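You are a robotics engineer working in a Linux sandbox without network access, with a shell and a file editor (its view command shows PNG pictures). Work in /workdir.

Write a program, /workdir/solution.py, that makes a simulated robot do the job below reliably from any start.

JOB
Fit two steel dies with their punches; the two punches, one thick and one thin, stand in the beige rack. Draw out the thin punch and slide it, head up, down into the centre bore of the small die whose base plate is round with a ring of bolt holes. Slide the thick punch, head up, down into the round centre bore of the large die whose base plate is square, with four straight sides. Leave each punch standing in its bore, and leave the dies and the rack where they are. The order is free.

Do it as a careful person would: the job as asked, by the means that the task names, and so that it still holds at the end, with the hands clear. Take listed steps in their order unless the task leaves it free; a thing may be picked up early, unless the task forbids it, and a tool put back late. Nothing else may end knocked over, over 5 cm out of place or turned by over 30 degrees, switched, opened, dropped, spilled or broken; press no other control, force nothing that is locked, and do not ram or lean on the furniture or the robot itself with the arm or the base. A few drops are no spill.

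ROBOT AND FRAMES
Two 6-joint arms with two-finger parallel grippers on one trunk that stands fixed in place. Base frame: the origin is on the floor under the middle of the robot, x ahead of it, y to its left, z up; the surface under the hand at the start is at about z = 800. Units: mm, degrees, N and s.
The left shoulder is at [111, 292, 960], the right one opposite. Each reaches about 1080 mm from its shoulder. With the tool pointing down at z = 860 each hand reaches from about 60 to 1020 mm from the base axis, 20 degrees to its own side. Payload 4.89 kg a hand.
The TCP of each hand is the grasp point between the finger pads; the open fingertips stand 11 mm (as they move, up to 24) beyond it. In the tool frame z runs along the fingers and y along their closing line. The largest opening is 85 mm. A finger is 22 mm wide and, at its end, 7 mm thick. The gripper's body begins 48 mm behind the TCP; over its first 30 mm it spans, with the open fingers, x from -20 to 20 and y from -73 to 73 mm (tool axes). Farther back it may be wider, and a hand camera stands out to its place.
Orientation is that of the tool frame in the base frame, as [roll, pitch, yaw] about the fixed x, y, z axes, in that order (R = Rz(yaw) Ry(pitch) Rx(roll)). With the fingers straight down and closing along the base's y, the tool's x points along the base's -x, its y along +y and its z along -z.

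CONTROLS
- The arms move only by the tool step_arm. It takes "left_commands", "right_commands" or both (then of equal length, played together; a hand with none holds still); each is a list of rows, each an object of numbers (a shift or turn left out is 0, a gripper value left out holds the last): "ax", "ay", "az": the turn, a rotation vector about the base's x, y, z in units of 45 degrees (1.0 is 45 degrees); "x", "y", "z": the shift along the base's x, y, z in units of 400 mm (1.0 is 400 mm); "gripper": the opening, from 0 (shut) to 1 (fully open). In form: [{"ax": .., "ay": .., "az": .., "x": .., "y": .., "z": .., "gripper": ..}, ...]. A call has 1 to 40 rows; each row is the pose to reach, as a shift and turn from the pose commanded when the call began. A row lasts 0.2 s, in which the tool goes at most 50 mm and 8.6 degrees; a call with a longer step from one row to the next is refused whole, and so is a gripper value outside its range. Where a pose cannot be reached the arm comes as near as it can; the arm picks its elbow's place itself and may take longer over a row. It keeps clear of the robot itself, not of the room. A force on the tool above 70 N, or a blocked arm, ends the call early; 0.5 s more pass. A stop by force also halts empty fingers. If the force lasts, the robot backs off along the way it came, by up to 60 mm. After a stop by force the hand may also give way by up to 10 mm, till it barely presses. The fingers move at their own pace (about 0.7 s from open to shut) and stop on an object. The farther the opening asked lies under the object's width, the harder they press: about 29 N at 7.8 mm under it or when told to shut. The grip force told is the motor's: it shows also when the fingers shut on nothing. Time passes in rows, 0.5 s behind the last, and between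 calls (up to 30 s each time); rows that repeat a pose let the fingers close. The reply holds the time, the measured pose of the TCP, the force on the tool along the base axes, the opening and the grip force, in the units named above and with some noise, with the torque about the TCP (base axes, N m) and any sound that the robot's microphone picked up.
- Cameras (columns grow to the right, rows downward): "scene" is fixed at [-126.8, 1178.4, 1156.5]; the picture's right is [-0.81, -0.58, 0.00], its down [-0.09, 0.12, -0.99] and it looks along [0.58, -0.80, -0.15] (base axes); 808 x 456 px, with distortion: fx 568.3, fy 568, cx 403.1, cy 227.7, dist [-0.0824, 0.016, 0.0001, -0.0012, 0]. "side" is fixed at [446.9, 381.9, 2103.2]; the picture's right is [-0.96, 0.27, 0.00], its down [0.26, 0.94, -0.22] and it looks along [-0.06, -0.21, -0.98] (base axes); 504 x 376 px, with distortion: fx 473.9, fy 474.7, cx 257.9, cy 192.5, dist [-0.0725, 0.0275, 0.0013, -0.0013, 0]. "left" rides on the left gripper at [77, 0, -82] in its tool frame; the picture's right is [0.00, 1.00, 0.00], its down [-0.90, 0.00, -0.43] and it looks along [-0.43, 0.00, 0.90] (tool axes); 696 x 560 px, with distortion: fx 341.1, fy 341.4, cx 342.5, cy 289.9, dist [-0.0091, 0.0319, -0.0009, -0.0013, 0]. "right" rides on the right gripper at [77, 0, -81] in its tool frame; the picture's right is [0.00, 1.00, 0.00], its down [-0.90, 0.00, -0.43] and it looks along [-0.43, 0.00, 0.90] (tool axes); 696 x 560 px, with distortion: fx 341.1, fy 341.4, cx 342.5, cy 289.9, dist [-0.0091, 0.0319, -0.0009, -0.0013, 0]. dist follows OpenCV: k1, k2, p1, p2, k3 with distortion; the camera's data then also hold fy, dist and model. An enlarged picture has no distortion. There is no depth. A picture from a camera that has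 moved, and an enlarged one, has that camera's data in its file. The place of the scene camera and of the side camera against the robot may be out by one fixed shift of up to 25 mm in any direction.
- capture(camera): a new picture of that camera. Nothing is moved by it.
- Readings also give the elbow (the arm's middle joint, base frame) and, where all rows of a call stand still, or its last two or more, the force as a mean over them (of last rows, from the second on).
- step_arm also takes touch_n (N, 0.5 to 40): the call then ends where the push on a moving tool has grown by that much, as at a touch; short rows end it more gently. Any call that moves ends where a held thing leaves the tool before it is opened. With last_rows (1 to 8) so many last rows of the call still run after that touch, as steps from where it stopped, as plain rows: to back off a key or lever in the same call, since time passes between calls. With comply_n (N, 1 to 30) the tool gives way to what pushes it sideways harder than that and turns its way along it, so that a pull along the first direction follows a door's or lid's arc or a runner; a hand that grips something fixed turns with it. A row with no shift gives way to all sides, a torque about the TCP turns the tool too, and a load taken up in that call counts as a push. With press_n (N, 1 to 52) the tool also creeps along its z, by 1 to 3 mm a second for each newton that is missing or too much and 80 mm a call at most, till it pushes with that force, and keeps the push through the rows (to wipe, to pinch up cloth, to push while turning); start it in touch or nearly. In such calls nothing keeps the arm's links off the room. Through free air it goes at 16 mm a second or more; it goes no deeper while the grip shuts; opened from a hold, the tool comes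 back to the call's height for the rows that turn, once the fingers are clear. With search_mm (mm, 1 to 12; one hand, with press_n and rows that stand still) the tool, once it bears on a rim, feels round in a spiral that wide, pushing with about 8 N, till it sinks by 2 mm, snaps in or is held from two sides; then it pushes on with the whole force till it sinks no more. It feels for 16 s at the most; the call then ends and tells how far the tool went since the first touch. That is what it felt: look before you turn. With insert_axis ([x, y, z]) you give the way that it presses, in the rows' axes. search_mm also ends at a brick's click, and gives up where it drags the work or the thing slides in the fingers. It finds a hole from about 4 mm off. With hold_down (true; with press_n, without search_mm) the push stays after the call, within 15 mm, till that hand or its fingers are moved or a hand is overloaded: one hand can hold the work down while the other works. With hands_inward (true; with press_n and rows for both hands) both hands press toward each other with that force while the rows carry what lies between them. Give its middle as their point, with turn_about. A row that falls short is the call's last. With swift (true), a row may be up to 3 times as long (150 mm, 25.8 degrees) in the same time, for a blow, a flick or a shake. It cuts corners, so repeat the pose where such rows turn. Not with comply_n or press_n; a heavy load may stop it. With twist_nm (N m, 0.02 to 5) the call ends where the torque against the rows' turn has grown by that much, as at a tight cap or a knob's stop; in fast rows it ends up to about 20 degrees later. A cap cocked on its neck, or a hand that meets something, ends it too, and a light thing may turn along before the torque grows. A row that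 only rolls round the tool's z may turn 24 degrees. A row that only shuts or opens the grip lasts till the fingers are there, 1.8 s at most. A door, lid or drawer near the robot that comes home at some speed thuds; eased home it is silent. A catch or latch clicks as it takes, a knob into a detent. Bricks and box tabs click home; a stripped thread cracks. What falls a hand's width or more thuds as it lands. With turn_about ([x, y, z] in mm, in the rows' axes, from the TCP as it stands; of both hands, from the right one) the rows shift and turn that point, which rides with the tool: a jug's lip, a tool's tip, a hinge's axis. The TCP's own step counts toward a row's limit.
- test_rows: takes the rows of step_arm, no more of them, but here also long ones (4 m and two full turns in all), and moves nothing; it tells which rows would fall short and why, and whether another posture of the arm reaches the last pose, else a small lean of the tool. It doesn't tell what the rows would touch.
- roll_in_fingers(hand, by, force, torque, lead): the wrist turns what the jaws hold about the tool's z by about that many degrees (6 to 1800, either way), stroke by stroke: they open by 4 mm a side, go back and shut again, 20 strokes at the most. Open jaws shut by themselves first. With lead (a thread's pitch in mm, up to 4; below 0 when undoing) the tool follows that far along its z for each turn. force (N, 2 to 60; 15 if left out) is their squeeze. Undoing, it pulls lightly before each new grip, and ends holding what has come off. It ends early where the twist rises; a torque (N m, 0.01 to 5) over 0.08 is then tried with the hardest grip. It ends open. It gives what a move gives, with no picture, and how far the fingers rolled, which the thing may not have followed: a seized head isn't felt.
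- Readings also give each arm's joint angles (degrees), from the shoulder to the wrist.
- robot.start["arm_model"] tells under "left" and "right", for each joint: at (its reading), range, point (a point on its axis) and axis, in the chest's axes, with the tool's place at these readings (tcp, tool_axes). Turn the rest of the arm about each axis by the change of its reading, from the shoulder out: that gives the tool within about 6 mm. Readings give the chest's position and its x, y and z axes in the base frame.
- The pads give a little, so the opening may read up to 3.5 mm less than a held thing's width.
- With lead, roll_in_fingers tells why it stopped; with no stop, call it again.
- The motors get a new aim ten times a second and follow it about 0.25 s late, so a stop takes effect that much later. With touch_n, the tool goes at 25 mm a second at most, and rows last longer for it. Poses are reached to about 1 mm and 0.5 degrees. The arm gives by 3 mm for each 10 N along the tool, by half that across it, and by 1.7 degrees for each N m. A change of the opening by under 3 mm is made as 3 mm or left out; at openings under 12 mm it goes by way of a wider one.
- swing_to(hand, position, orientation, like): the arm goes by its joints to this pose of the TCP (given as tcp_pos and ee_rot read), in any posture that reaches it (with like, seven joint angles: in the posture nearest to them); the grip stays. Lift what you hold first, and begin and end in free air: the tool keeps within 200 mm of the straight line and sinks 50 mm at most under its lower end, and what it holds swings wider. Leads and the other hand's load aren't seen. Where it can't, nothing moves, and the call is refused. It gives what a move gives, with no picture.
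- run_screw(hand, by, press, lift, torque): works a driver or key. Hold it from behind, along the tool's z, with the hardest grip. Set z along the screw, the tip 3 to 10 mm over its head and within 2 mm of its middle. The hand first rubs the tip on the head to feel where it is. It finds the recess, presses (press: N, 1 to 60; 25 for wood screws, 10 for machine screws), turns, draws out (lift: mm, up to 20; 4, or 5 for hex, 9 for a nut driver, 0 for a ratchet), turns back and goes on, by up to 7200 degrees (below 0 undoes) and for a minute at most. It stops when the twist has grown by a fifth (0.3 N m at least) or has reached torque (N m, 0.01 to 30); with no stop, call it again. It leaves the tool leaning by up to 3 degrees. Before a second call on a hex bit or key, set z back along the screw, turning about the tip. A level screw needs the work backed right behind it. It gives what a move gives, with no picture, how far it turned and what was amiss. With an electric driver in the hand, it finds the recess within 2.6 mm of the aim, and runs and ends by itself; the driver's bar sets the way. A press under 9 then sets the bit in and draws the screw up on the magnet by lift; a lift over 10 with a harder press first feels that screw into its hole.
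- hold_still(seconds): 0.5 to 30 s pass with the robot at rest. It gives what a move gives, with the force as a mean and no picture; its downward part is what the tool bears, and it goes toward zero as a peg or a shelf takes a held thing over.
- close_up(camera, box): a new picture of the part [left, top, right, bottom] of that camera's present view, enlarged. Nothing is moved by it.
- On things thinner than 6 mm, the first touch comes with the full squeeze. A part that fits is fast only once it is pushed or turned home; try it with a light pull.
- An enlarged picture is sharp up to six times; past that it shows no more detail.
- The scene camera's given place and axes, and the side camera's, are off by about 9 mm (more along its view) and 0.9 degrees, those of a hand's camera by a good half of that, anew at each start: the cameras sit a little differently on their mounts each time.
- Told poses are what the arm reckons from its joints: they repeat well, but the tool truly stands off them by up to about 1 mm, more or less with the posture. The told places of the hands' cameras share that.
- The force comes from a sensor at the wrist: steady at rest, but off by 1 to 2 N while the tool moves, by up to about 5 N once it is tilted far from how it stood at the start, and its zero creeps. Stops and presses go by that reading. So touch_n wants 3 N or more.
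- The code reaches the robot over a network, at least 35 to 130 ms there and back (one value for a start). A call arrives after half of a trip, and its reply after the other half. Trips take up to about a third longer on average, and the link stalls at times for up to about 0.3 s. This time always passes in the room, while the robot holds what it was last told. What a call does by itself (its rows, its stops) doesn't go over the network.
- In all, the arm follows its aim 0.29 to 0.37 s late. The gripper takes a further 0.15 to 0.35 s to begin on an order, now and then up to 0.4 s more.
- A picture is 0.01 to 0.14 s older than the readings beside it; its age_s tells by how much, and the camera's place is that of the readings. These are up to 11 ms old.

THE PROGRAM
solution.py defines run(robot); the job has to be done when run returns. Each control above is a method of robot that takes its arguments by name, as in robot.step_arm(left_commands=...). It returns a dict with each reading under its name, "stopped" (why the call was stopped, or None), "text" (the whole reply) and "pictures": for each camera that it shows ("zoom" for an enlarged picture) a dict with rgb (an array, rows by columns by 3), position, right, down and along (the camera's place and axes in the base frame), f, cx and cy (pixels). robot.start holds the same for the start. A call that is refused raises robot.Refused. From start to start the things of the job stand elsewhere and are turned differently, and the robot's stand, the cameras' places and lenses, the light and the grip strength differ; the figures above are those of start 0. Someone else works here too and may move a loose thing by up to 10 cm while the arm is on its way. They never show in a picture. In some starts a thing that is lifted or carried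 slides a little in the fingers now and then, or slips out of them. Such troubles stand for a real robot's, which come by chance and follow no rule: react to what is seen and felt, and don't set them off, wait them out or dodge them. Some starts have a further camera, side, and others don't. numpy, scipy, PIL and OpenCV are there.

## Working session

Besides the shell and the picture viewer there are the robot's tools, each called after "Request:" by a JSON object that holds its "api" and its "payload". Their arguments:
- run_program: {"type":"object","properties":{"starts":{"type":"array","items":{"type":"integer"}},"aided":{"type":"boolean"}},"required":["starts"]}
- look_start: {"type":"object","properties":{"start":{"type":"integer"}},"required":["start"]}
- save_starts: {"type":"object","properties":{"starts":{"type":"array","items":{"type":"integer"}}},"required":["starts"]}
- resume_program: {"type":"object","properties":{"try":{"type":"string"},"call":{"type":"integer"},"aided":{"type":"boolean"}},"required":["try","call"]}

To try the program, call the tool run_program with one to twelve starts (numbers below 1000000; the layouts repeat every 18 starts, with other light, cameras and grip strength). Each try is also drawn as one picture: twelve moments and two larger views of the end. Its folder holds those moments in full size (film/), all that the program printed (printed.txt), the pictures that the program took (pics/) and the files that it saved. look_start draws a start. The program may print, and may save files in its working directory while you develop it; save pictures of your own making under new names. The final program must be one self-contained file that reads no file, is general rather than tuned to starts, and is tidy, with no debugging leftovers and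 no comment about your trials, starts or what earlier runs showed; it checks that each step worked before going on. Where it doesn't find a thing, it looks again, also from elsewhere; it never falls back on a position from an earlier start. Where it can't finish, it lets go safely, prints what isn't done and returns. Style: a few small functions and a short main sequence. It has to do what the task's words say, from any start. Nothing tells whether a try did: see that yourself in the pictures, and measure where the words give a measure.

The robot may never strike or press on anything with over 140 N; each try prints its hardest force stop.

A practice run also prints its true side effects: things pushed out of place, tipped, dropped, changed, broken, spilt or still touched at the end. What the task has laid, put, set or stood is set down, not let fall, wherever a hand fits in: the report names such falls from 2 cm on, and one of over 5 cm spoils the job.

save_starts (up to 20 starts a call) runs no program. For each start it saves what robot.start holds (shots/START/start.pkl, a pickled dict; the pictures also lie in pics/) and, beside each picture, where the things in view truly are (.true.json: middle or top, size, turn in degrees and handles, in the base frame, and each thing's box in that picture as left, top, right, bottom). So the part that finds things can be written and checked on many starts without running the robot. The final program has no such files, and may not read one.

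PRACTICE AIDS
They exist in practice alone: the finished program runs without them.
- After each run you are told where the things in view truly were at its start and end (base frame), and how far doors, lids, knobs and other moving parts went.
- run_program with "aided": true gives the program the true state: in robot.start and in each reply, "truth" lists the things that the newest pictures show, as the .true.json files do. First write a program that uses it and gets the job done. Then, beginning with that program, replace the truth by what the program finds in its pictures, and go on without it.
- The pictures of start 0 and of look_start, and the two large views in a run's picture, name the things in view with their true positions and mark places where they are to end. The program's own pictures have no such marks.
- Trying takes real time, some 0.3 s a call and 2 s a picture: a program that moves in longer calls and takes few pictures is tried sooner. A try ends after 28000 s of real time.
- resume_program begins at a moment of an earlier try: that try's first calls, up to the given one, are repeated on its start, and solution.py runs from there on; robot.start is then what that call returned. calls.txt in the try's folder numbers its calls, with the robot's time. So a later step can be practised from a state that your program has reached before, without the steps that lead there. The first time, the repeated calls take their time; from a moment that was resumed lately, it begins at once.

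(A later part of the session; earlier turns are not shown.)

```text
truly, at the end (base frame, mm): thin punch middle [366.0, 133.0, 847.0], turned -90.0 degrees; 19b-110 die bore top [366.0, 133.0, 800.0], turned -80.0 degrees; thick punch middle [420.0, 300.0, 847.0], turned -87.0 degrees; square-flanged die middle [428.0, 311.0, 828.0], turned -39.0 degrees; round-flanged die middle [376.0, 134.0, 822.0], turned -86.0 degrees; hex die insert middle [712.0, 285.0, 806.0], turned -90.0 degrees; field meter's power key middle [380.0, -366.0, 832.0], slid to -0.0 (shut 0.0, open 2.0); field meter middle [442.0, -320.0, 816.0], turned -90.0 degrees; large hex die lock screw middle [777.0, 268.0, 844.0], turned to 0.0 degrees (shut 0.0, open 360.0); large hex-bored die middle [732.0, 136.0, 828.0], turned -92.0 degrees; large hex die middle [777.0, 268.0, 831.0], turned -93.0 degrees; stub punch bag middle [674.0, 60.0, 837.0], turned -90.0 degrees; carbide insert middle [380.0, -755.0, 836.0], slid to 0.0 (shut 0.0, open 10.0); small hex key middle [614.0, -325.0, 809.0], turned -90.0 degrees
truly, parts that move: large hex die lock screw turns from 0 (shut) to 360 (open) degrees: 0 at the start, 0 to 0 on the way, 0 at the end; field meter's power key slides from 0 (shut) to 2 (open) mm: -0 at the start, -0 to -0 on the way, -0 at the end; carbide insert slides from 0 (shut) to 10 (open) mm: 0 at the start, 0 to 0 on the way, 0 at the end
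.4, 985.0] [-179.9, 0.2, -179.8] F [0.3, -0.4, -0.9] T [0.05, 0.05, 0.0] w 9.2 21.0 t 20.8 None []
   TRUTH above die  | thin punch [365.0, 132.0, 963.0] yaw -90.0 tilt 0
   OFFSET [ -0.6  -0.4 -22. ]
move left [366.  133.  919.5] -> [366.5, 133.1, 919.6] [-180.0, -0.3, 179.7] F [0.5, 0.1, -1.5] T [0.01, 0.07, 0.02] w 9.2 21.3 t 22.1 None []
move left [366.  133.  873.5] -> [366.2, 133.1, 873.6] [-179.9, 0.2, -179.8] F [1.0, 0.7, 0.0] T [-0.08, 0.13, 0.01] w 9.2 21.0 t 24.9 None []
move left None -> [366.1, 133.1, 873.6] [-179.9, 0.2, -179.8] F [1.1, 0.7, 0.3] T [-0.09, 0.14, 0.01] w 40.4 0.0 t 27.6 None []
move left [ 366.  133. 1000.] -> [365.7, 133.4, 999.8] [-179.9, 0.2, -179.8] F [0.5, 0.0, -0.8] T [0.0, 0.04, -0.01] w 40.4 0.0 t 29.0 None []
   TRUTH done  | thin punch [366.0, 133.0, 847.0] yaw -90.0 tilt 0
move left [ 448. -130. 1000.] -> [447.9, -130.5, 999.8] [179.9, -0.3, 179.7] F [0.2, 0.1, -0.8] T [-0.01, 0.01, 0.01] w 40.4 0.0 t 31.3 None []
   TRUTH above rack 
move left [ 448. -130.  875.] -> [448.1, -130.0, 875.7] [-179.9, 0.1, -179.8] F [0.3, 0.6, 0.1] T [-0.06, 0.02, 0.0] w 40.4 0.2 t 37.2 None []
move left None -> [448.1, -130.0, 875.7] [-179.9, 0.1, -179.8] F [0.2, 0.2, -0.3] T [-0.01, 0.01, 0.0] w 12.0 21.7 t 39.9 None []
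move left [ 448. -130.  915.] -> [448.1, -130.2, 914.9] [180.0, -0.3, 179.7] F [0.6, 1.0, -1.7] T [-0.14, 0.07, 0.0] w 12.0 21.6 t 41.5 None []
move left [ 448. -130.  985.] -> [447.8, -129.7, 984.9] [179.6, 0.3, -179.8] F [0.2, 0.2, -1.5] T [-0.03, 0.01, 0.0] w 12.0 21.7 t 42.7 None []
   TRUTH lifted  | thick punch [448.0, -130.0, 963.0] yaw -90.0 tilt 0
move left [420. 300. 985.] -> [419.4, 300.1, 985.1] [-179.5, -0.1, -179.9] F [0.6, 0.2, -1.0] T [0.0, 0.06, 0.01] w 12.0 21.7 t 45.6 None []
   TRUTH above die  | thick punch [419.0, 300.0, 963.0] yaw -90.0 tilt 1
   OFFSET [ -0.4  -0.1 -22.1]
move left [420.  300.  931.6] -> [420.8, 299.9, 931.0] [179.6, 0.2, 179.6] F [0.4, 0.1, -0.7] T [0.01, 0.03, 0.03] w 12.0 21.7 t 47.0 None []
move left [420.  300.  885.6] -> [419.9, 300.3, 885.7] [-179.9, 0.0, -179.9] F [0.0, -0.4, -1.0] T [0.06, -0.01, 0.02] w 12.0 21.2 t 50.0 None []
move left None -> [419.9, 300.3, 885.7] [-179.9, 0.0, -179.9] F [-0.2, -0.2, -0.5] T [0.04, -0.04, 0.02] w 39.6 0.0 t 52.6 None []
move left [ 420.  300. 1000.] -> [420.0, 299.8, 1000.6] [-179.9, -0.1, -179.9] F [0.4, -0.7, -0.5] T [0.12, 0.05, -0.02] w 39.6 0.1 t 54.1 None []
   TRUTH done  | thick punch [420.0, 300.0, 847.0] yaw -87.0 tilt 0

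start 4: the program ran to its end; ended at 56 s after 31 calls; force stops 0; side effects: none; picture: runs/004_start4/film.png
truly, at the start (base frame, mm): thin punch middle [412.0, -130.0, 853.0], turned -90.0 degrees; 19b-110 die bore top [403.0, 138.0, 800.0], turned -66.0 degrees; thick punch middle [448.0, -130.0, 853.0], turned -90.0 degrees; square-flanged die middle [548.0, 380.0, 828.0], turned -43.0 degrees; small parts tray middle [535.0, -130.0, 810.0], turned -90.0 degrees; small hex key middle [614.0, -325.0, 809.0], turned -90.0 degrees; punch rack middle [430.0, -130.0, 818.0], turned -90.0 degrees; field meter middle [442.0, -320.0, 816.0], turned -90.0 degrees; round-flanged die middle [413.0, 141.0, 822.0], turned -71.0 degrees; hex die insert middle [712.0, 285.0, 806.0], turned -90.0 degrees; large hex die lock screw middle [777.0, 268.0, 844.0], turned to 0.0 degrees (shut 0.0, open 360.0); large hex die middle [777.0, 268.0, 831.0], turned -93.0 degrees; large hex key middle [728.0, -405.0, 812.0], turned -90.0 degrees; field meter's power key middle [380.0, -366.0, 832.0], slid to -0.0 (shut 0.0, open 2.0); stub punch bag middle [674.0, 60.0, 837.0], turned -90.0 degrees; punch blank bag middle [789.0, -7.0, 840.0], turned -90.0 degrees
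truly, at the end (base frame, mm): thin punch middle [403.0, 138.0, 847.0], turned -89.0 degrees; 19b-110 die bore top [403.0, 138.0, 800.0], turned -66.0 degrees; thick punch middle [539.0, 370.0, 847.0], turned -92.0 degrees; square-flanged die middle [548.0, 380.0, 828.0], turned -43.0 degrees; hex die insert middle [712.0, 285.0, 806.0], turned -90.0 degrees; large hex die lock screw middle [777.0, 268.0, 844.0], turned to 0.0 degrees (shut 0.0, open 360.0); large hex die middle [777.0, 268.0, 831.0], turned -93.0 degrees; round-flanged die middle [413.0, 141.0, 822.0], turned -71.0 degrees; large hex-bored die middle [732.0, 136.0, 828.0], turned -92.0 degrees; field meter's power key middle [380.0, -366.0, 832.0], slid to -0.0 (shut 0.0, open 2.0); small hex-bored die middle [844.0, 424.0, 822.0], turned -96.0 degrees; field meter middle [442.0, -320.0, 816.0], turned -90.0 degrees; large hex-bored die middle [812.0, 140.0, 828.0], turned -92.0 degrees; marker pen middle [884.0, 271.0, 805.0], turned -48.0 degrees; stub punch bag middle [674.0, 60.0, 837.0], turned -90.0 degrees; small round-bored die middle [903.0, 423.0, 822.0], turned -96.0 degrees
truly, parts that move: large hex die lock screw turns from 0 (shut) to 360 (open) degrees: 0 at the start, 0 to 0 on the way, 0 at the end; field meter's power key slides from 0 (shut) to 2 (open) mm: -0 at the start, -0 to -0 on the way, -0 at the end
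0] w 9.3 34.8 t 21.2 None []
   TRUTH above die  | thin punch [402.0, 138.0, 960.0] yaw -90.0 tilt 0 | 19b-410 die bore [539.0, 369.0, 800.0] yaw -41.0 tilt None
   OFFSET [ -0.8   0.  -24.4]
move left [403.  138.  921.9] -> [403.2, 137.5, 922.3] [-180.0, 0.0, 180.0] F [0.3, -0.2, -0.1] T [0.04, 0.03, 0.01] w 9.3 35.1 t 22.6 None []
move left [403.  138.  875.9] -> [403.3, 138.0, 876.0] [-180.0, 0.0, 180.0] F [0.1, -0.4, -0.1] T [0.03, 0.0, 0.0] w 9.3 34.0 t 25.5 None []
move left None -> [403.3, 138.0, 876.0] [-180.0, 0.0, 180.0] F [0.4, -0.3, 0.5] T [0.03, 0.05, -0.01] w 40.3 0.1 t 28.1 None []
move left [ 403.  138. 1000.] -> [402.6, 138.6, 1000.0] [-180.0, 0.0, 180.0] F [0.2, -0.1, -0.6] T [0.02, 0.02, -0.01] w 40.3 0.2 t 29.6 None []
   TRUTH done  | thin punch [403.0, 138.0, 847.0] yaw -89.0 tilt 0
move left [ 448. -130. 1000.] -> [447.8, -130.2, 999.5] [179.9, 0.0, 180.0] F [-0.3, 0.0, -0.1] T [0.0, -0.03, -0.01] w 40.3 0.0 t 32.0 None []
   TRUTH above rack 
move left [ 448. -130.  875.] -> [447.9, -130.0, 875.5] [-180.0, 0.0, 180.0] F [-0.4, 0.3, 0.1] T [-0.03, -0.06, 0.02] w 40.3 0.0 t 38.3 None []
move left None -> [447.9, -130.0, 875.4] [-180.0, 0.0, 180.0] F [-0.1, 0.1, 0.2] T [-0.01, 0.0, 0.01] w 12.1 34.1 t 41.0 None []
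move left [ 448. -130.  915.] -> [448.1, -130.1, 915.3] [-180.0, 0.0, 180.0] F [0.1, -0.5, -1.1] T [0.06, 0.02, -0.01] w 12.1 34.1 t 42.7 None []
move left [ 448. -130.  985.] -> [448.1, -130.1, 984.8] [-180.0, 0.0, 180.0] F [-0.4, -0.1, -1.4] T [0.01, -0.07, -0.02] w 12.1 33.8 t 44.1 None []
   TRUTH lifted  | thick punch [448.0, -130.0, 961.0] yaw -90.0 tilt 0
move left [539. 369. 985.] -> [538.7, 369.4, 984.8] [-180.0, 0.0, 180.0] F [-0.3, -0.7, -0.8] T [0.09, -0.04, 0.0] w 12.1 34.1 t 47.5 None []
   TRUTH above die  | thick punch [538.0, 369.0, 960.0] yaw -90.0 tilt 0
   OFFSET [ -0.7  -0.4 -24.8]
move left [539.  369.  934.3] -> [539.9, 368.3, 934.4] [-180.0, 0.0, 180.0] F [-0.4, -0.6, -0.6] T [0.07, -0.06, 0.01] w 12.1 34.1 t 48.9 None []
move left [539.  369.  888.3] -> [539.0, 369.3, 888.1] [-180.0, 0.0, 180.0] F [0.0, -0.4, 0.0] T [-0.03, -0.04, 0.01] w 12.1 34.3 t 51.9 None []
move left None -> [539.0, 369.3, 888.1] [-180.0, 0.0, 180.0] F [-0.2, 0.0, 0.5] T [-0.01, -0.04, 0.01] w 40.9 0.0 t 54.4 None []
move left [ 539.  369. 1000.] -> [538.3, 368.7, 1000.2] [-180.0, 0.0, 180.0] F [-0.3, -0.3, -0.1] T [0.04, -0.06, -0.01] w 40.9 0.1 t 55.9 None []
   TRUTH done  | thick punch [539.0, 370.0, 847.0] yaw -92.0 tilt 0

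start 5: the program ran to its end; ended at 55 s after 31 calls; force stops 0; side effects: none; picture: runs/004_start5/film.png
truly, at the start (base frame, mm): thin punch middle [362.0, -130.0, 853.0], turned -90.0 degrees; 19b-110 die bore top [372.0, 31.0, 800.0], turned -89.0 degrees; thick punch middle [398.0, -130.0, 853.0], turned -90.0 degrees; square-flanged die middle [467.0, 342.0, 828.0], turned -85.0 degrees; small parts tray middle [485.0, -130.0, 810.0], turned -90.0 degrees; hex die insert middle [662.0, 285.0, 806.0], turned -90.0 degrees; large hex die lock screw middle [727.0, 268.0, 844.0], turned to 0.0 degrees (shut 0.0, open 360.0); small hex key middle [564.0, -325.0, 809.0], turned -90.0 degrees; large hex die middle [727.0, 268.0, 831.0], turned -93.0 degrees; punch rack middle [380.0, -130.0, 818.0], turned -90.0 degrees; large hex-bored die middle [682.0, 136.0, 828.0], turned -92.0 degrees; field meter middle [392.0, -320.0, 816.0], turned -90.0 degrees; large hex key middle [678.0, -405.0, 812.0], turned -90.0 degrees; punch blank bag middle [739.0, -7.0, 840.0], turned -90.0 degrees; stub punch bag middle [624.0, 60.0, 837.0], turned -90.0 degrees; large hex-bored die middle [762.0, 140.0, 828.0], turned -92.0 degrees
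truly, at the end (base frame, mm): thin punch middle [372.0, 31.0, 847.0], turned -90.0 degrees; 19b-110 die bore top [372.0, 31.0, 800.0], turned -89.0 degrees; thick punch middle [453.0, 340.0, 847.0], turned -100.0 degrees; square-flanged die middle [467.0, 342.0, 828.0], turned -85.0 degrees; hex die insert middle [662.0, 285.0, 806.0], turned -90.0 degrees; large hex die lock screw middle [727.0, 268.0, 844.0], turned to 0.0 degrees (shut 0.0, open 360.0); large hex die middle [727.0, 268.0, 831.0], turned -93.0 degrees; large hex-bored die middle [682.0, 136.0, 828.0], turned -92.0 degrees; field meter's power key middle [330.0, -366.0, 832.0], slid to -0.0 (shut 0.0, open 2.0); round-flanged die middle [382.0, 30.0, 822.0], turned -95.0 degrees; field meter middle [392.0, -320.0, 816.0], turned -90.0 degrees; small hex-bored die middle [794.0, 424.0, 822.0], turned -96.0 degrees; stub punch bag middle [624.0, 60.0, 837.0], turned -90.0 degrees; large hex-bored die middle [762.0, 140.0, 828.0], turned -92.0 degrees; small hex key middle [564.0, -325.0, 809.0], turned -90.0 degrees; labelled insert pack middle [708.0, 59.0, 824.0], turned -90.0 degrees
truly, parts that move: large hex die lock screw turns from 0 (shut) to 360 (open) degrees: 0 at the start, 0 to 0 on the way, 0 at the end; field meter's power key slides from 0 (shut) to 2 (open) mm: -0 at the start, -0 to -0 on the way, -0 at the end
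 0.0] w 9.2 25.8 t 20.8 None []
   TRUTH above die  | thin punch [372.0, 31.0, 963.0] yaw -90.0 tilt 0 | 19b-410 die bore [453.0, 340.0, 800.0] yaw -84.0 tilt None
   OFFSET [ -0.4  -0.3 -21.6]
move left [372.   31.  919.1] -> [371.8, 31.0, 919.5] [-180.0, 0.0, -180.0] F [0.0, -0.1, 0.2] T [0.03, -0.01, 0.0] w 9.2 26.4 t 22.3 None []
move left [372.   31.  873.1] -> [372.2, 30.8, 873.1] [-180.0, 0.0, -180.0] F [-0.1, -0.1, -0.2] T [0.04, -0.02, 0.01] w 9.2 26.2 t 25.2 None []
move left None -> [372.2, 30.7, 873.1] [-180.0, 0.0, -180.0] F [-0.2, -0.1, 0.3] T [0.04, -0.04, 0.01] w 40.3 0.0 t 27.8 None []
move left [ 372.   31. 1000.] -> [372.3, 30.8, 999.6] [-180.0, 0.0, -180.0] F [-0.1, -0.1, -0.2] T [0.03, -0.03, -0.01] w 40.3 0.1 t 29.3 None []
   TRUTH done  | thin punch [372.0, 31.0, 847.0] yaw -90.0 tilt 0
move left [ 398. -130. 1000.] -> [397.7, -129.4, 1000.1] [-180.0, 0.0, -180.0] F [0.0, 0.7, 0.2] T [-0.1, 0.0, -0.02] w 40.3 0.1 t 31.2 None []
   TRUTH above rack 
move left [ 398. -130.  875.] -> [397.8, -130.1, 875.3] [-180.0, 0.0, -180.0] F [-0.1, -0.1, 0.5] T [0.02, 0.0, 0.0] w 40.3 0.0 t 37.3 None []
move left None -> [397.9, -130.1, 875.2] [-180.0, 0.0, -180.0] F [0.1, 0.1, 0.4] T [-0.02, 0.03, 0.0] w 12.0 26.5 t 39.9 None []
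move left [ 398. -130.  915.] -> [397.9, -130.5, 915.3] [-180.0, 0.0, -180.0] F [0.2, 0.1, -1.1] T [0.0, 0.0, -0.01] w 12.0 26.4 t 41.6 None []
move left [ 398. -130.  985.] -> [398.0, -129.0, 985.0] [-180.0, 0.0, -180.0] F [0.1, 0.1, -1.2] T [0.0, -0.01, -0.03] w 12.0 26.2 t 43.0 None []
   TRUTH lifted  | thick punch [398.0, -129.0, 963.0] yaw -90.0 tilt 0
move left [453. 340. 985.] -> [452.7, 338.9, 984.8] [-180.0, 0.0, -180.0] F [0.0, -0.4, -0.9] T [0.07, -0.02, -0.03] w 12.0 26.5 t 46.2 None []
   TRUTH above die  | thick punch [453.0, 339.0, 963.0] yaw -90.0 tilt 0
   OFFSET [  0.3   0.1 -21.8]
move left [453.  340.  931.3] -> [453.3, 340.0, 931.1] [-180.0, 0.0, -180.0] F [-0.1, 0.0, -0.3] T [0.01, -0.03, -0.01] w 12.0 25.8 t 47.7 None []
move left [453.  340.  885.3] -> [453.0, 340.1, 885.4] [-180.0, 0.0, -180.0] F [-0.2, 0.0, -0.1] T [0.0, -0.04, 0.0] w 12.0 26.7 t 50.7 None []
move left None -> [453.0, 340.1, 885.4] [-180.0, 0.0, -180.0] F [-0.2, 0.0, 0.4] T [0.01, -0.02, -0.01] w 39.7 0.0 t 53.0 None []
move left [ 453.  340. 1000.] -> [453.2, 340.0, 999.8] [-180.0, 0.0, -180.0] F [0.1, 0.1, -0.2] T [0.0, 0.01, -0.02] w 39.7 0.1 t 54.6 None []
   TRUTH done  | thick punch [453.0, 340.0, 847.0] yaw -100.0 tilt 0

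start 6: the program ran to its end; ended at 60 s after 32 calls; force stops 0; side effects: none; picture: runs/004_start6/film.png
truly, at the start (base frame, mm): thin punch middle [362.0, -180.0, 853.0], turned -90.0 degrees; 19b-110 die bore top [369.0, 16.0, 800.0], turned -95.0 degrees; thick punch middle [398.0, -180.0, 853.0], turned -90.0 degrees; large hex die lock screw middle [727.0, 218.0, 844.0], turned to 0.0 degrees (shut 0.0, open 360.0); large hex die middle [727.0, 218.0, 831.0], turned -93.0 degrees; hex die insert middle [662.0, 235.0, 806.0], turned -90.0 degrees; large hex-bored die middle [682.0, 86.0, 828.0], turned -92.0 degrees; large hex-bored die middle [762.0, 90.0, 828.0], turned -92.0 degrees; marker pen middle [834.0, 221.0, 805.0], turned -48.0 degrees; small hex-bored die middle [794.0, 374.0, 822.0], turned -96.0 degrees; square-flanged die middle [404.0, 151.0, 828.0], turned -12.0 degrees; labelled insert pack middle [708.0, 9.0, 824.0], turned -90.0 degrees; large round-bored die middle [842.0, 86.0, 828.0], turned -92.0 degrees; small hex key middle [564.0, -375.0, 809.0], turned -90.0 degrees; large hex key middle [678.0, -455.0, 812.0], turned -90.0 degrees; stub punch bag middle [624.0, 10.0, 837.0], turned -90.0 degrees
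truly, at the end (base frame, mm): thin punch middle [369.0, 16.0, 847.0], turned -90.0 degrees; 19b-110 die bore top [369.0, 16.0, 800.0], turned -95.0 degrees; thick punch middle [402.0, 137.0, 847.0], turned -104.0 degrees; square-flanged die middle [404.0, 151.0, 828.0], turned -12.0 degrees; round-flanged die middle [379.0, 14.0, 822.0], turned -101.0 degrees; stub punch bag middle [624.0, 10.0, 837.0], turned -90.0 degrees; large hex-bored die middle [682.0, 86.0, 828.0], turned -92.0 degrees; hex die insert middle [662.0, 235.0, 806.0], turned -90.0 degrees; field meter's power key middle [330.0, -416.0, 832.0], slid to -0.0 (shut 0.0, open 2.0); field meter middle [392.0, -370.0, 816.0], turned -90.0 degrees; punch rack middle [380.0, -180.0, 818.0], turned -90.0 degrees; large hex die lock screw middle [727.0, 218.0, 844.0], turned to 0.0 degrees (shut 0.0, open 360.0); large hex die middle [727.0, 218.0, 831.0], turned -93.0 degrees; small parts tray middle [485.0, -180.0, 810.0], turned -90.0 degrees; labelled insert pack middle [708.0, 9.0, 824.0], turned -90.0 degrees; punch blank bag middle [739.0, -57.0, 840.0], turned -90.0 degrees
truly, parts that move: large hex die lock screw turns from 0 (shut) to 360 (open) degrees: 0 at the start, 0 to 0 on the way, 0 at the end; field meter's power key slides from 0 (shut) to 2 (open) mm: -0 at the start, -0 to -0 on the way, -0 at the end
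137.  887.2] -> [401.6, 136.9, 927.4] [179.6, -0.2, -180.0] F [0.5, -0.4, 0.1] T [0.05, 0.06, 0.01] w 11.9 29.6 t 49.8 stopped in row 4 (left hand): the force on the tool changed by as much as was asked; the commanded pose now lies on the row's line, as far along as the tool got []
time: 49.8
left_tcp_pos: [401.6, 136.9, 927.4]
left_ee_rot: [179.6, -0.2, -180.0]
left_ft_force: [0.5, -0.4, 0.1]
left_torque: [0.05, 0.06, 0.01]
left_width: 11.9
left_grip_force: 29.6
left_joint angles: [22.2, -0.4, 0.0, 123.7, 123.0, 90.3, 22.2]
left_elbow: [54.0, 415.1, 1385.2]
right_tcp_pos: [380.6, -459.7, 1170.2]
right_ee_rot: [-179.9, 0.0, 180.0]
right_ft_force: [0.0, 0.2, -0.2]
right_torque: [-0.02, 0.0, 0.0]
right_width: 85.0
right_grip_force: 0.2
right_joint angles: [-31.5, -26.8, 0.0, 106.1, 79.4, 90.1, -31.6]
right_elbow: [-100.0, -314.0, 1338.8]
left joints allow a turn about the tool's z of: [190.0, -150.0]
chest position: [-0.0, -0.1, 960.1]
chest axes: [[1.0, 0.0, 0.0], [0.0, 1.0, 0.0], [0.0, 0.0, 1.0]]
stopped in row 4 (left hand): the force on the tool changed by as much as was asked; the commanded pose now lies on the row's line, as far along as the tool got
time: 55.6
left_tcp_pos: [402.1, 136.5, 879.9]
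left_ee_rot: [179.9, 0.1, 180.0]
left_ft_force: [0.7, 0.0, 1.4]
left_mean force: [-0.06, 0.21, 2.91]
left_torque: [-0.01, 0.08, 0.01]
left_width: 11.9
left_grip_force: 29.5
left_joint angles: [22.1, 4.3, 0.0, 127.6, 132.0, 90.1, 22.2]
left_elbow: [87.0, 402.0, 1384.0]
right_tcp_pos: [380.5, -459.7, 1170.2]
right_ee_rot: [-179.9, 0.0, 180.0]
right_ft_force: [-0.1, 0.1, 0.2]
right_mean force: [-0.15, 0.0, 0.11]
right_torque: [-0.02, -0.01, -0.01]
right_width: 85.0
right_grip_force: 0.1
right_joint angles: [-31.5, -26.8, 0.0, 106.1, 79.4, 90.1, -31.6]
right_elbow: [-100.0, -314.0, 1338.8]
left joints allow a turn about the tool's z of: [190.0, -150.0]
the left tool went since the first touch: [0.5, -0.4, -47.2]
chest position: [-0.0, -0.1, 960.1]
chest axes: [[1.0, 0.0, 0.0], [0.0, 1.0, 0.0], [0.0, 0.0, 1.0]]
stopped in row 3 (left hand): it sank and bears again, or is held from two sides; the commanded pose is now the measured one
move left None -> [402.1, 136.4, 880.0] [179.9, 0.1, 180.0] F [0.5, 1.0, 0.5] T [-0.12, 0.07, 0.0] w 39.5 0.0 t 58.1 None []
move left [ 402.  137. 1000.] -> [402.1, 137.1, 999.6] [179.9, 0.1, 180.0] F [0.4, 0.4, -0.4] T [-0.04, 0.06, -0.01] w 39.5 0.1 t 59.8 None []
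   TRUTH done  | thick punch [402.0, 137.0, 847.0] yaw -104.0 tilt 0

start 7: the program ran to its end; ended at 53 s after 31 calls; force stops 0; side effects: none; picture: runs/004_start7/film.png
truly, at the start (base frame, mm): thin punch middle [462.0, -180.0, 853.0], turned -90.0 degrees; 19b-110 die bore top [454.0, -22.0, 800.0], turned -57.0 degrees; thick punch middle [498.0, -180.0, 853.0], turned -90.0 degrees; large hex die lock screw middle [827.0, 218.0, 844.0], turned to 0.0 degrees (shut 0.0, open 360.0); hex die insert middle [762.0, 235.0, 806.0], turned -90.0 degrees; large hex-bored die middle [782.0, 86.0, 828.0], turned -92.0 degrees; large hex die middle [827.0, 218.0, 831.0], turned -93.0 degrees; square-flanged die middle [469.0, 188.0, 828.0], turned -151.0 degrees; punch rack middle [480.0, -180.0, 818.0], turned -90.0 degrees; field meter middle [492.0, -370.0, 816.0], turned -90.0 degrees; small parts tray middle [585.0, -180.0, 810.0], turned -90.0 degrees; stub punch bag middle [724.0, 10.0, 837.0], turned -90.0 degrees; large hex-bored die middle [862.0, 90.0, 828.0], turned -92.0 degrees; small hex key middle [664.0, -375.0, 809.0], turned -90.0 degrees; labelled insert pack middle [808.0, 9.0, 824.0], turned -90.0 degrees; field meter's power key middle [430.0, -416.0, 832.0], slid to -0.0 (shut 0.0, open 2.0)
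truly, at the end (base frame, mm): thin punch middle [454.0, -22.0, 847.0], turned -91.0 degrees; 19b-110 die bore top [454.0, -22.0, 800.0], turned -57.0 degrees; thick punch middle [461.0, 200.0, 847.0], turned -99.0 degrees; square-flanged die middle [469.0, 188.0, 828.0], turned -151.0 degrees; round-flanged die middle [463.0, -17.0, 822.0], turned -63.0 degrees; field meter's power key middle [430.0, -416.0, 832.0], slid to -0.0 (shut 0.0, open 2.0); hex die insert middle [762.0, 235.0, 806.0], turned -90.0 degrees; field meter middle [492.0, -370.0, 816.0], turned -90.0 degrees; large hex-bored die middle [782.0, 86.0, 828.0], turned -92.0 degrees; stub punch bag middle [724.0, 10.0, 837.0], turned -90.0 degrees; large hex die lock screw middle [827.0, 218.0, 844.0], turned to 0.0 degrees (shut 0.0, open 360.0); large hex die middle [827.0, 218.0, 831.0], turned -93.0 degrees; punch rack middle [480.0, -180.0, 818.0], turned -90.0 degrees; labelled insert pack middle [808.0, 9.0, 824.0], turned -90.0 degrees; small parts tray middle [585.0, -180.0, 810.0], turned -90.0 degrees
truly, parts that move: large hex die lock screw turns from 0 (shut) to 360 (open) degrees: 0 at the start, 0 to 0 on the way, 0 at the end; field meter's power key slides from 0 (shut) to 2 (open) mm: -0 at the start, -0 to -0 on the way, -0 at the end
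.1, 0.06, 0.0] w 9.1 37.3 t 20.5 None []
   TRUTH above die  | thin punch [453.0, -22.0, 963.0] yaw -90.0 tilt 0 | 19b-410 die bore [461.0, 200.0, 800.0] yaw -150.0 tilt None
   OFFSET [  0.4  -0.1 -21.5]
move left [454. -22. 919.] -> [454.3, -22.3, 919.3] [179.8, 0.1, -179.9] F [-0.9, -0.9, -0.2] T [0.11, -0.13, 0.02] w 9.1 37.1 t 21.9 None []
move left [454. -22. 873.] -> [454.3, -22.2, 873.3] [-179.8, -0.2, -179.9] F [0.4, -0.1, 0.1] T [0.03, 0.06, 0.01] w 9.1 37.5 t 24.8 None []
move left None -> [454.3, -22.2, 873.2] [-179.8, -0.2, -179.9] F [0.3, -0.3, 0.4] T [0.04, 0.03, 0.02] w 40.3 0.0 t 27.3 None []
move left [ 454.  -22. 1000.] -> [453.9, -22.0, 999.6] [179.7, 0.0, 180.0] F [0.4, -0.8, -0.8] T [0.1, 0.05, 0.0] w 40.3 0.0 t 28.8 None []
   TRUTH done  | thin punch [454.0, -22.0, 847.0] yaw -91.0 tilt 0
move left [ 498. -180. 1000.] -> [498.0, -179.6, 999.9] [-179.8, 0.0, 179.6] F [0.2, -0.6, 0.7] T [0.08, 0.05, 0.01] w 40.3 0.1 t 30.6 None []
   TRUTH above rack 
move left [ 498. -180.  875.] -> [498.1, -179.8, 875.2] [-179.8, 0.0, -179.9] F [-0.2, -0.3, 0.4] T [0.02, -0.02, 0.02] w 40.3 0.1 t 36.6 None []
move left None -> [498.1, -179.8, 875.0] [-179.8, 0.0, -179.9] F [-0.2, -0.3, 0.1] T [0.05, -0.01, 0.01] w 12.0 37.4 t 39.3 None []
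move left [ 498. -180.  915.] -> [498.1, -180.1, 914.7] [179.6, 0.0, -179.9] F [0.1, -0.4, -0.9] T [0.04, 0.03, -0.01] w 12.0 37.3 t 41.2 None []
move left [ 498. -180.  985.] -> [497.9, -180.0, 985.7] [-179.7, 0.0, -179.9] F [0.1, -0.2, -1.0] T [0.03, 0.02, 0.0] w 12.0 37.6 t 42.5 None []
   TRUTH lifted  | thick punch [498.0, -180.0, 964.0] yaw -90.0 tilt 0
move left [461. 200. 985.] -> [460.2, 199.9, 984.5] [-180.0, 0.0, -179.9] F [-0.2, -1.3, -0.7] T [0.18, -0.04, 0.0] w 12.0 37.2 t 45.3 None []
   TRUTH above die  | thick punch [460.0, 200.0, 963.0] yaw -90.0 tilt 0
   OFFSET [ -0.2   0.1 -21.5]
move left [461. 200. 931.] -> [461.9, 200.2, 931.4] [-180.0, 0.1, -179.9] F [0.4, 0.4, -0.7] T [-0.06, 0.06, 0.01] w 12.0 37.4 t 46.7 None []
move left [461. 200. 885.] -> [461.2, 199.8, 884.4] [-180.0, 0.0, 179.6] F [-0.4, -0.3, -0.4] T [0.03, -0.06, 0.01] w 12.0 37.3 t 49.6 None []
move left None -> [461.0, 199.8, 885.4] [-180.0, 0.0, 179.6] F [0.5, -0.3, 0.3] T [0.02, 0.08, 0.01] w 40.3 0.1 t 51.9 None []
move left [ 461.  200. 1000.] -> [460.4, 200.6, 999.3] [-180.0, -0.1, -179.9] F [-0.2, -0.6, -0.4] T [0.08, -0.03, 0.0] w 40.3 0.1 t 53.4 None []
   TRUTH done  | thick punch [461.0, 200.0, 847.0] yaw -99.0 tilt 0

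start 8: the program ran to its end; ended at 52 s after 31 calls; force stops 0; side effects: none; picture: runs/004_start8/film.png
truly, at the start (base frame, mm): thin punch middle [462.0, -180.0, 853.0], turned -90.0 degrees; 19b-110 die bore top [583.0, -46.0, 800.0], turned 38.0 degrees; thick punch middle [498.0, -180.0, 853.0], turned -90.0 degrees; 19b-410 die bore top [494.0, 300.0, 800.0], turned -114.0 degrees; field meter middle [492.0, -370.0, 816.0], turned -90.0 degrees; small hex key middle [664.0, -375.0, 809.0], turned -90.0 degrees; square-flanged die middle [507.0, 295.0, 828.0], turned -115.0 degrees; punch rack middle [480.0, -180.0, 818.0], turned -90.0 degrees; small parts tray middle [585.0, -180.0, 810.0], turned -90.0 degrees; field meter's power key middle [430.0, -416.0, 832.0], slid to -0.0 (shut 0.0, open 2.0); hex die insert middle [762.0, 235.0, 806.0], turned -90.0 degrees; large hex die lock screw middle [827.0, 218.0, 844.0], turned to 0.0 degrees (shut 0.0, open 360.0); large hex die middle [827.0, 218.0, 831.0], turned -93.0 degrees; large hex key middle [778.0, -455.0, 812.0], turned -90.0 degrees; large hex-bored die middle [782.0, 86.0, 828.0], turned -92.0 degrees; round-flanged die middle [578.0, -38.0, 822.0], turned 32.0 degrees
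truly, at the end (base frame, mm): thin punch middle [583.0, -47.0, 847.0], turned -92.0 degrees; 19b-110 die bore top [583.0, -46.0, 800.0], turned 38.0 degrees; thick punch middle [494.0, 300.0, 847.0], turned -94.0 degrees; square-flanged die middle [507.0, 295.0, 828.0], turned -115.0 degrees; hex die insert middle [762.0, 235.0, 806.0], turned -90.0 degrees; field meter's power key middle [430.0, -416.0, 832.0], slid to -0.0 (shut 0.0, open 2.0); large hex die lock screw middle [827.0, 218.0, 844.0], turned to 0.0 degrees (shut 0.0, open 360.0); field meter middle [492.0, -370.0, 816.0], turned -90.0 degrees; large hex die middle [827.0, 218.0, 831.0], turned -93.0 degrees; round-flanged die middle [578.0, -38.0, 822.0], turned 32.0 degrees; large hex-bored die middle [782.0, 86.0, 828.0], turned -92.0 degrees; stub punch bag middle [724.0, 10.0, 837.0], turned -90.0 degrees; small hex-bored die middle [894.0, 374.0, 822.0], turned -96.0 degrees
truly, parts that move: field meter's power key slides from 0 (shut) to 2 (open) mm: -0 at the start, -0 to -0 on the way, -0 at the end; large hex die lock screw turns from 0 (shut) to 360 (open) degrees: 0 at the start, 0 to 0 on the way, 0 at the end
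9.9, 0.0, -179.9] F [0.2, 0.5, -1.1] T [-0.07, 0.02, 0.02] w 9.1 43.2 t 20.1 None []
   TRUTH above die  | thin punch [583.0, -46.0, 963.0] yaw -90.0 tilt 0
   OFFSET [ -0.3  -0.2 -21.7]
move left [583.  -46.  919.2] -> [583.2, -45.9, 919.4] [-179.9, 0.0, -179.9] F [-0.7, 0.2, -0.3] T [-0.02, -0.14, 0.0] w 9.1 43.2 t 21.4 None []
move left [583.  -46.  873.2] -> [582.8, -46.0, 873.5] [-179.9, 0.0, -179.9] F [0.2, 0.7, -0.7] T [-0.09, 0.01, 0.03] w 9.1 43.4 t 24.2 None []
move left None -> [582.8, -46.1, 873.5] [179.8, -0.4, -179.9] F [-0.1, 0.7, -0.5] T [-0.09, -0.03, 0.03] w 40.3 0.2 t 26.6 None []
move left [ 583.  -46. 1000.] -> [582.8, -46.5, 999.5] [179.9, 0.3, -179.9] F [0.1, -0.2, -0.6] T [0.03, 0.02, -0.01] w 40.3 0.2 t 28.1 None []
   TRUTH done  | thin punch [583.0, -47.0, 847.0] yaw -92.0 tilt 0
move left [ 498. -180. 1000.] -> [498.0, -180.1, 1000.2] [-180.0, 0.0, 179.9] F [-0.3, 0.4, -0.4] T [-0.07, -0.06, 0.01] w 40.3 0.0 t 29.8 None []
   TRUTH above rack 
move left [ 498. -180.  875.] -> [498.3, -179.5, 874.6] [-179.9, 0.0, 179.9] F [0.1, 0.1, 0.0] T [-0.01, 0.0, 0.02] w 40.3 0.1 t 35.7 None []
move left None -> [498.3, -179.5, 874.4] [-179.9, 0.0, 179.9] F [0.0, 0.5, 0.3] T [-0.05, -0.01, 0.02] w 12.0 43.1 t 38.4 None []
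move left [ 498. -180.  915.] -> [498.2, -179.7, 915.2] [-179.9, 0.0, 179.9] F [-0.5, -0.1, -1.3] T [0.03, -0.09, 0.0] w 12.0 43.0 t 40.2 None []
move left [ 498. -180.  985.] -> [497.6, -180.4, 985.5] [-179.9, 0.0, 179.9] F [0.1, 0.2, -0.7] T [-0.02, 0.0, 0.01] w 12.0 42.9 t 41.5 None []
   TRUTH lifted  | thick punch [497.0, -181.0, 964.0] yaw -90.0 tilt 0
move left [494. 300. 985.] -> [493.6, 299.7, 984.4] [-180.0, 0.0, 179.9] F [0.1, -0.4, -0.9] T [0.06, -0.01, 0.01] w 12.0 43.8 t 44.5 None []
   TRUTH above die  | thick punch [493.0, 300.0, 964.0] yaw -90.0 tilt 0
   OFFSET [ -0.6   0.3 -20.4]
move left [494.  300.  929.9] -> [494.3, 299.6, 930.3] [179.7, 0.1, -179.6] F [-0.3, 0.7, -0.7] T [-0.08, -0.06, 0.02] w 12.0 43.4 t 45.9 None []
move left [494.  300.  883.9] -> [494.7, 300.5, 883.7] [-179.9, -0.3, 179.9] F [0.0, 0.3, -1.2] T [-0.04, -0.01, 0.02] w 12.0 43.8 t 48.7 None []
move left None -> [494.7, 300.5, 883.8] [-179.9, -0.3, 179.9] F [-0.1, 0.1, -0.4] T [-0.02, -0.02, 0.03] w 40.3 0.0 t 50.9 None []
move left [ 494.  300. 1000.] -> [493.1, 300.2, 1000.1] [-179.9, 0.2, 179.9] F [-0.2, 0.3, 0.3] T [-0.07, -0.04, 0.01] w 40.3 0.2 t 52.4 None []
   TRUTH done  | thick punch [494.0, 300.0, 847.0] yaw -94.0 tilt 0

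start 9: the program ran to its end; ended at 59 s after 32 calls; force stops 0; side effects: none; picture: runs/004_start9/film.png
truly, at the start (base frame, mm): thin punch middle [412.0, -180.0, 853.0], turned -90.0 degrees; 19b-110 die bore top [418.0, 75.0, 800.0], turned 43.0 degrees; thick punch middle [448.0, -180.0, 853.0], turned -90.0 degrees; square-flanged die middle [547.0, 305.0, 828.0], turned -141.0 degrees; small parts tray middle [535.0, -180.0, 810.0], turned -90.0 degrees; punch rack middle [430.0, -180.0, 818.0], turned -90.0 degrees; hex die insert middle [712.0, 235.0, 806.0], turned -90.0 degrees; small hex key middle [614.0, -375.0, 809.0], turned -90.0 degrees; large hex die lock screw middle [777.0, 218.0, 844.0], turned to 0.0 degrees (shut 0.0, open 360.0); stub punch bag middle [674.0, 10.0, 837.0], turned -90.0 degrees; large hex die middle [777.0, 218.0, 831.0], turned -93.0 degrees; punch blank bag middle [789.0, -57.0, 840.0], turned -90.0 degrees; field meter middle [442.0, -370.0, 816.0], turned -90.0 degrees; round-flanged die middle [412.0, 83.0, 822.0], turned 38.0 degrees; large hex-bored die middle [732.0, 86.0, 828.0], turned -92.0 degrees; large hex key middle [728.0, -455.0, 812.0], turned -90.0 degrees
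truly, at the end (base frame, mm): thin punch middle [418.0, 75.0, 847.0], turned -90.0 degrees; 19b-110 die bore top [418.0, 75.0, 800.0], turned 43.0 degrees; thick punch middle [538.0, 316.0, 847.0], turned -93.0 degrees; square-flanged die middle [547.0, 305.0, 828.0], turned -141.0 degrees; hex die insert middle [712.0, 235.0, 806.0], turned -90.0 degrees; large hex die lock screw middle [777.0, 218.0, 844.0], turned to 0.0 degrees (shut 0.0, open 360.0); large hex die middle [777.0, 218.0, 831.0], turned -93.0 degrees; round-flanged die middle [412.0, 83.0, 822.0], turned 38.0 degrees; field meter's power key middle [380.0, -416.0, 832.0], slid to -0.0 (shut 0.0, open 2.0); large hex-bored die middle [732.0, 86.0, 828.0], turned -92.0 degrees; small hex-bored die middle [844.0, 374.0, 822.0], turned -96.0 degrees; field meter middle [442.0, -370.0, 816.0], turned -90.0 degrees; large hex-bored die middle [812.0, 90.0, 828.0], turned -92.0 degrees; stub punch bag middle [674.0, 10.0, 837.0], turned -90.0 degrees; marker pen middle [884.0, 221.0, 805.0], turned -48.0 degrees; small round-bored die middle [903.0, 373.0, 822.0], turned -96.0 degrees
truly, parts that move: large hex die lock screw turns from 0 (shut) to 360 (open) degrees: 0 at the start, 0 to 0 on the way, 0 at the end; field meter's power key slides from 0 (shut) to 2 (open) mm: -0 at the start, -0 to -0 on the way, -0 at the end
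ht_width: 85.2
right_grip_force: 0.1
right_joint angles: [-31.6, -26.9, 0.0, 106.2, 79.3, 90.0, -31.6]
right_elbow: [-100.0, -313.1, 1339.0]
left joints allow a turn about the tool's z of: [200.0, -140.0]
the left tool went since the first touch: [-0.8, 0.2, -44.0]
chest position: [0.0, 0.0, 960.0]
chest axes: [[1.0, 0.0, 0.0], [0.0, 1.0, 0.0], [0.0, 0.0, 1.0]]
stopped in row 3 (left hand): it sank and bears again, or is held from two sides; the commanded pose is now the measured one
move left None -> [417.9, 75.0, 869.0] [-179.8, 0.0, -180.0] F [-0.1, -0.1, 0.2] T [0.02, -0.04, 0.01] w 40.3 0.0 t 32.0 None []
move left [ 418.   75. 1000.] -> [417.8, 75.1, 999.6] [-179.8, 0.0, -180.0] F [0.6, 0.2, 0.0] T [-0.03, 0.06, 0.02] w 40.3 0.2 t 33.5 None []
   TRUTH done  | thin punch [418.0, 75.0, 847.0] yaw -90.0 tilt 0
move left [ 448. -180. 1000.] -> [448.2, -180.4, 1000.0] [180.0, -0.1, -180.0] F [-0.1, 0.2, 0.3] T [-0.01, -0.05, 0.0] w 40.3 0.1 t 35.7 None []
   TRUTH above rack 
move left [ 448. -180.  875.] -> [448.7, -179.8, 874.9] [179.9, 0.0, -180.0] F [0.3, 0.2, 0.7] T [-0.03, 0.03, 0.03] w 40.3 0.1 t 41.6 None []
move left None -> [448.7, -179.7, 874.8] [179.9, -0.1, -180.0] F [0.3, 0.3, 0.7] T [-0.03, 0.05, 0.03] w 12.0 24.6 t 44.3 None []
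move left [ 448. -180.  915.] -> [447.6, -179.8, 915.5] [179.9, -0.1, -180.0] F [0.3, -0.2, -0.3] T [0.03, 0.04, 0.0] w 12.0 24.5 t 46.2 None []
move left [ 448. -180.  985.] -> [447.6, -179.8, 984.7] [-179.9, 0.6, 180.0] F [0.4, 0.5, -0.7] T [-0.06, 0.02, -0.02] w 12.0 24.4 t 47.4 None []
   TRUTH lifted  | thick punch [447.0, -180.0, 963.0] yaw -90.0 tilt 1
move left [538. 315. 985.] -> [538.3, 314.6, 985.6] [-180.0, -0.2, 179.9] F [0.2, -0.1, -0.3] T [0.01, -0.02, 0.0] w 12.0 24.3 t 50.8 None []
   TRUTH above die  | thick punch [537.0, 315.0, 964.0] yaw -90.0 tilt 0
   OFFSET [ -1.3   0.4 -21.6]
move left [538.  315.  931.1] -> [537.9, 314.6, 930.3] [-179.9, -0.2, 179.9] F [0.3, 0.2, -0.2] T [-0.03, 0.02, 0.01] w 12.0 24.9 t 52.1 None []
move left [538.  315.  885.1] -> [538.3, 315.3, 885.2] [179.9, 0.3, -179.6] F [0.2, 0.3, -0.7] T [-0.05, 0.01, 0.01] w 12.0 24.2 t 55.0 None []
move left None -> [538.3, 315.3, 885.2] [179.9, 0.3, -179.6] F [0.4, 0.3, 0.1] T [-0.06, 0.05, 0.0] w 39.6 0.1 t 57.3 None []
move left [ 538.  315. 1000.] -> [537.8, 315.1, 1000.8] [-179.9, 0.1, 179.9] F [0.5, 0.2, 0.3] T [-0.02, 0.06, -0.01] w 39.6 0.1 t 58.8 None []
   TRUTH done  | thick punch [538.0, 316.0, 847.0] yaw -93.0 tilt 0

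start 10: the program ran to its end; ended at 64 s after 33 calls; force stops 0; side effects: none; picture: runs/004_start10/film.png
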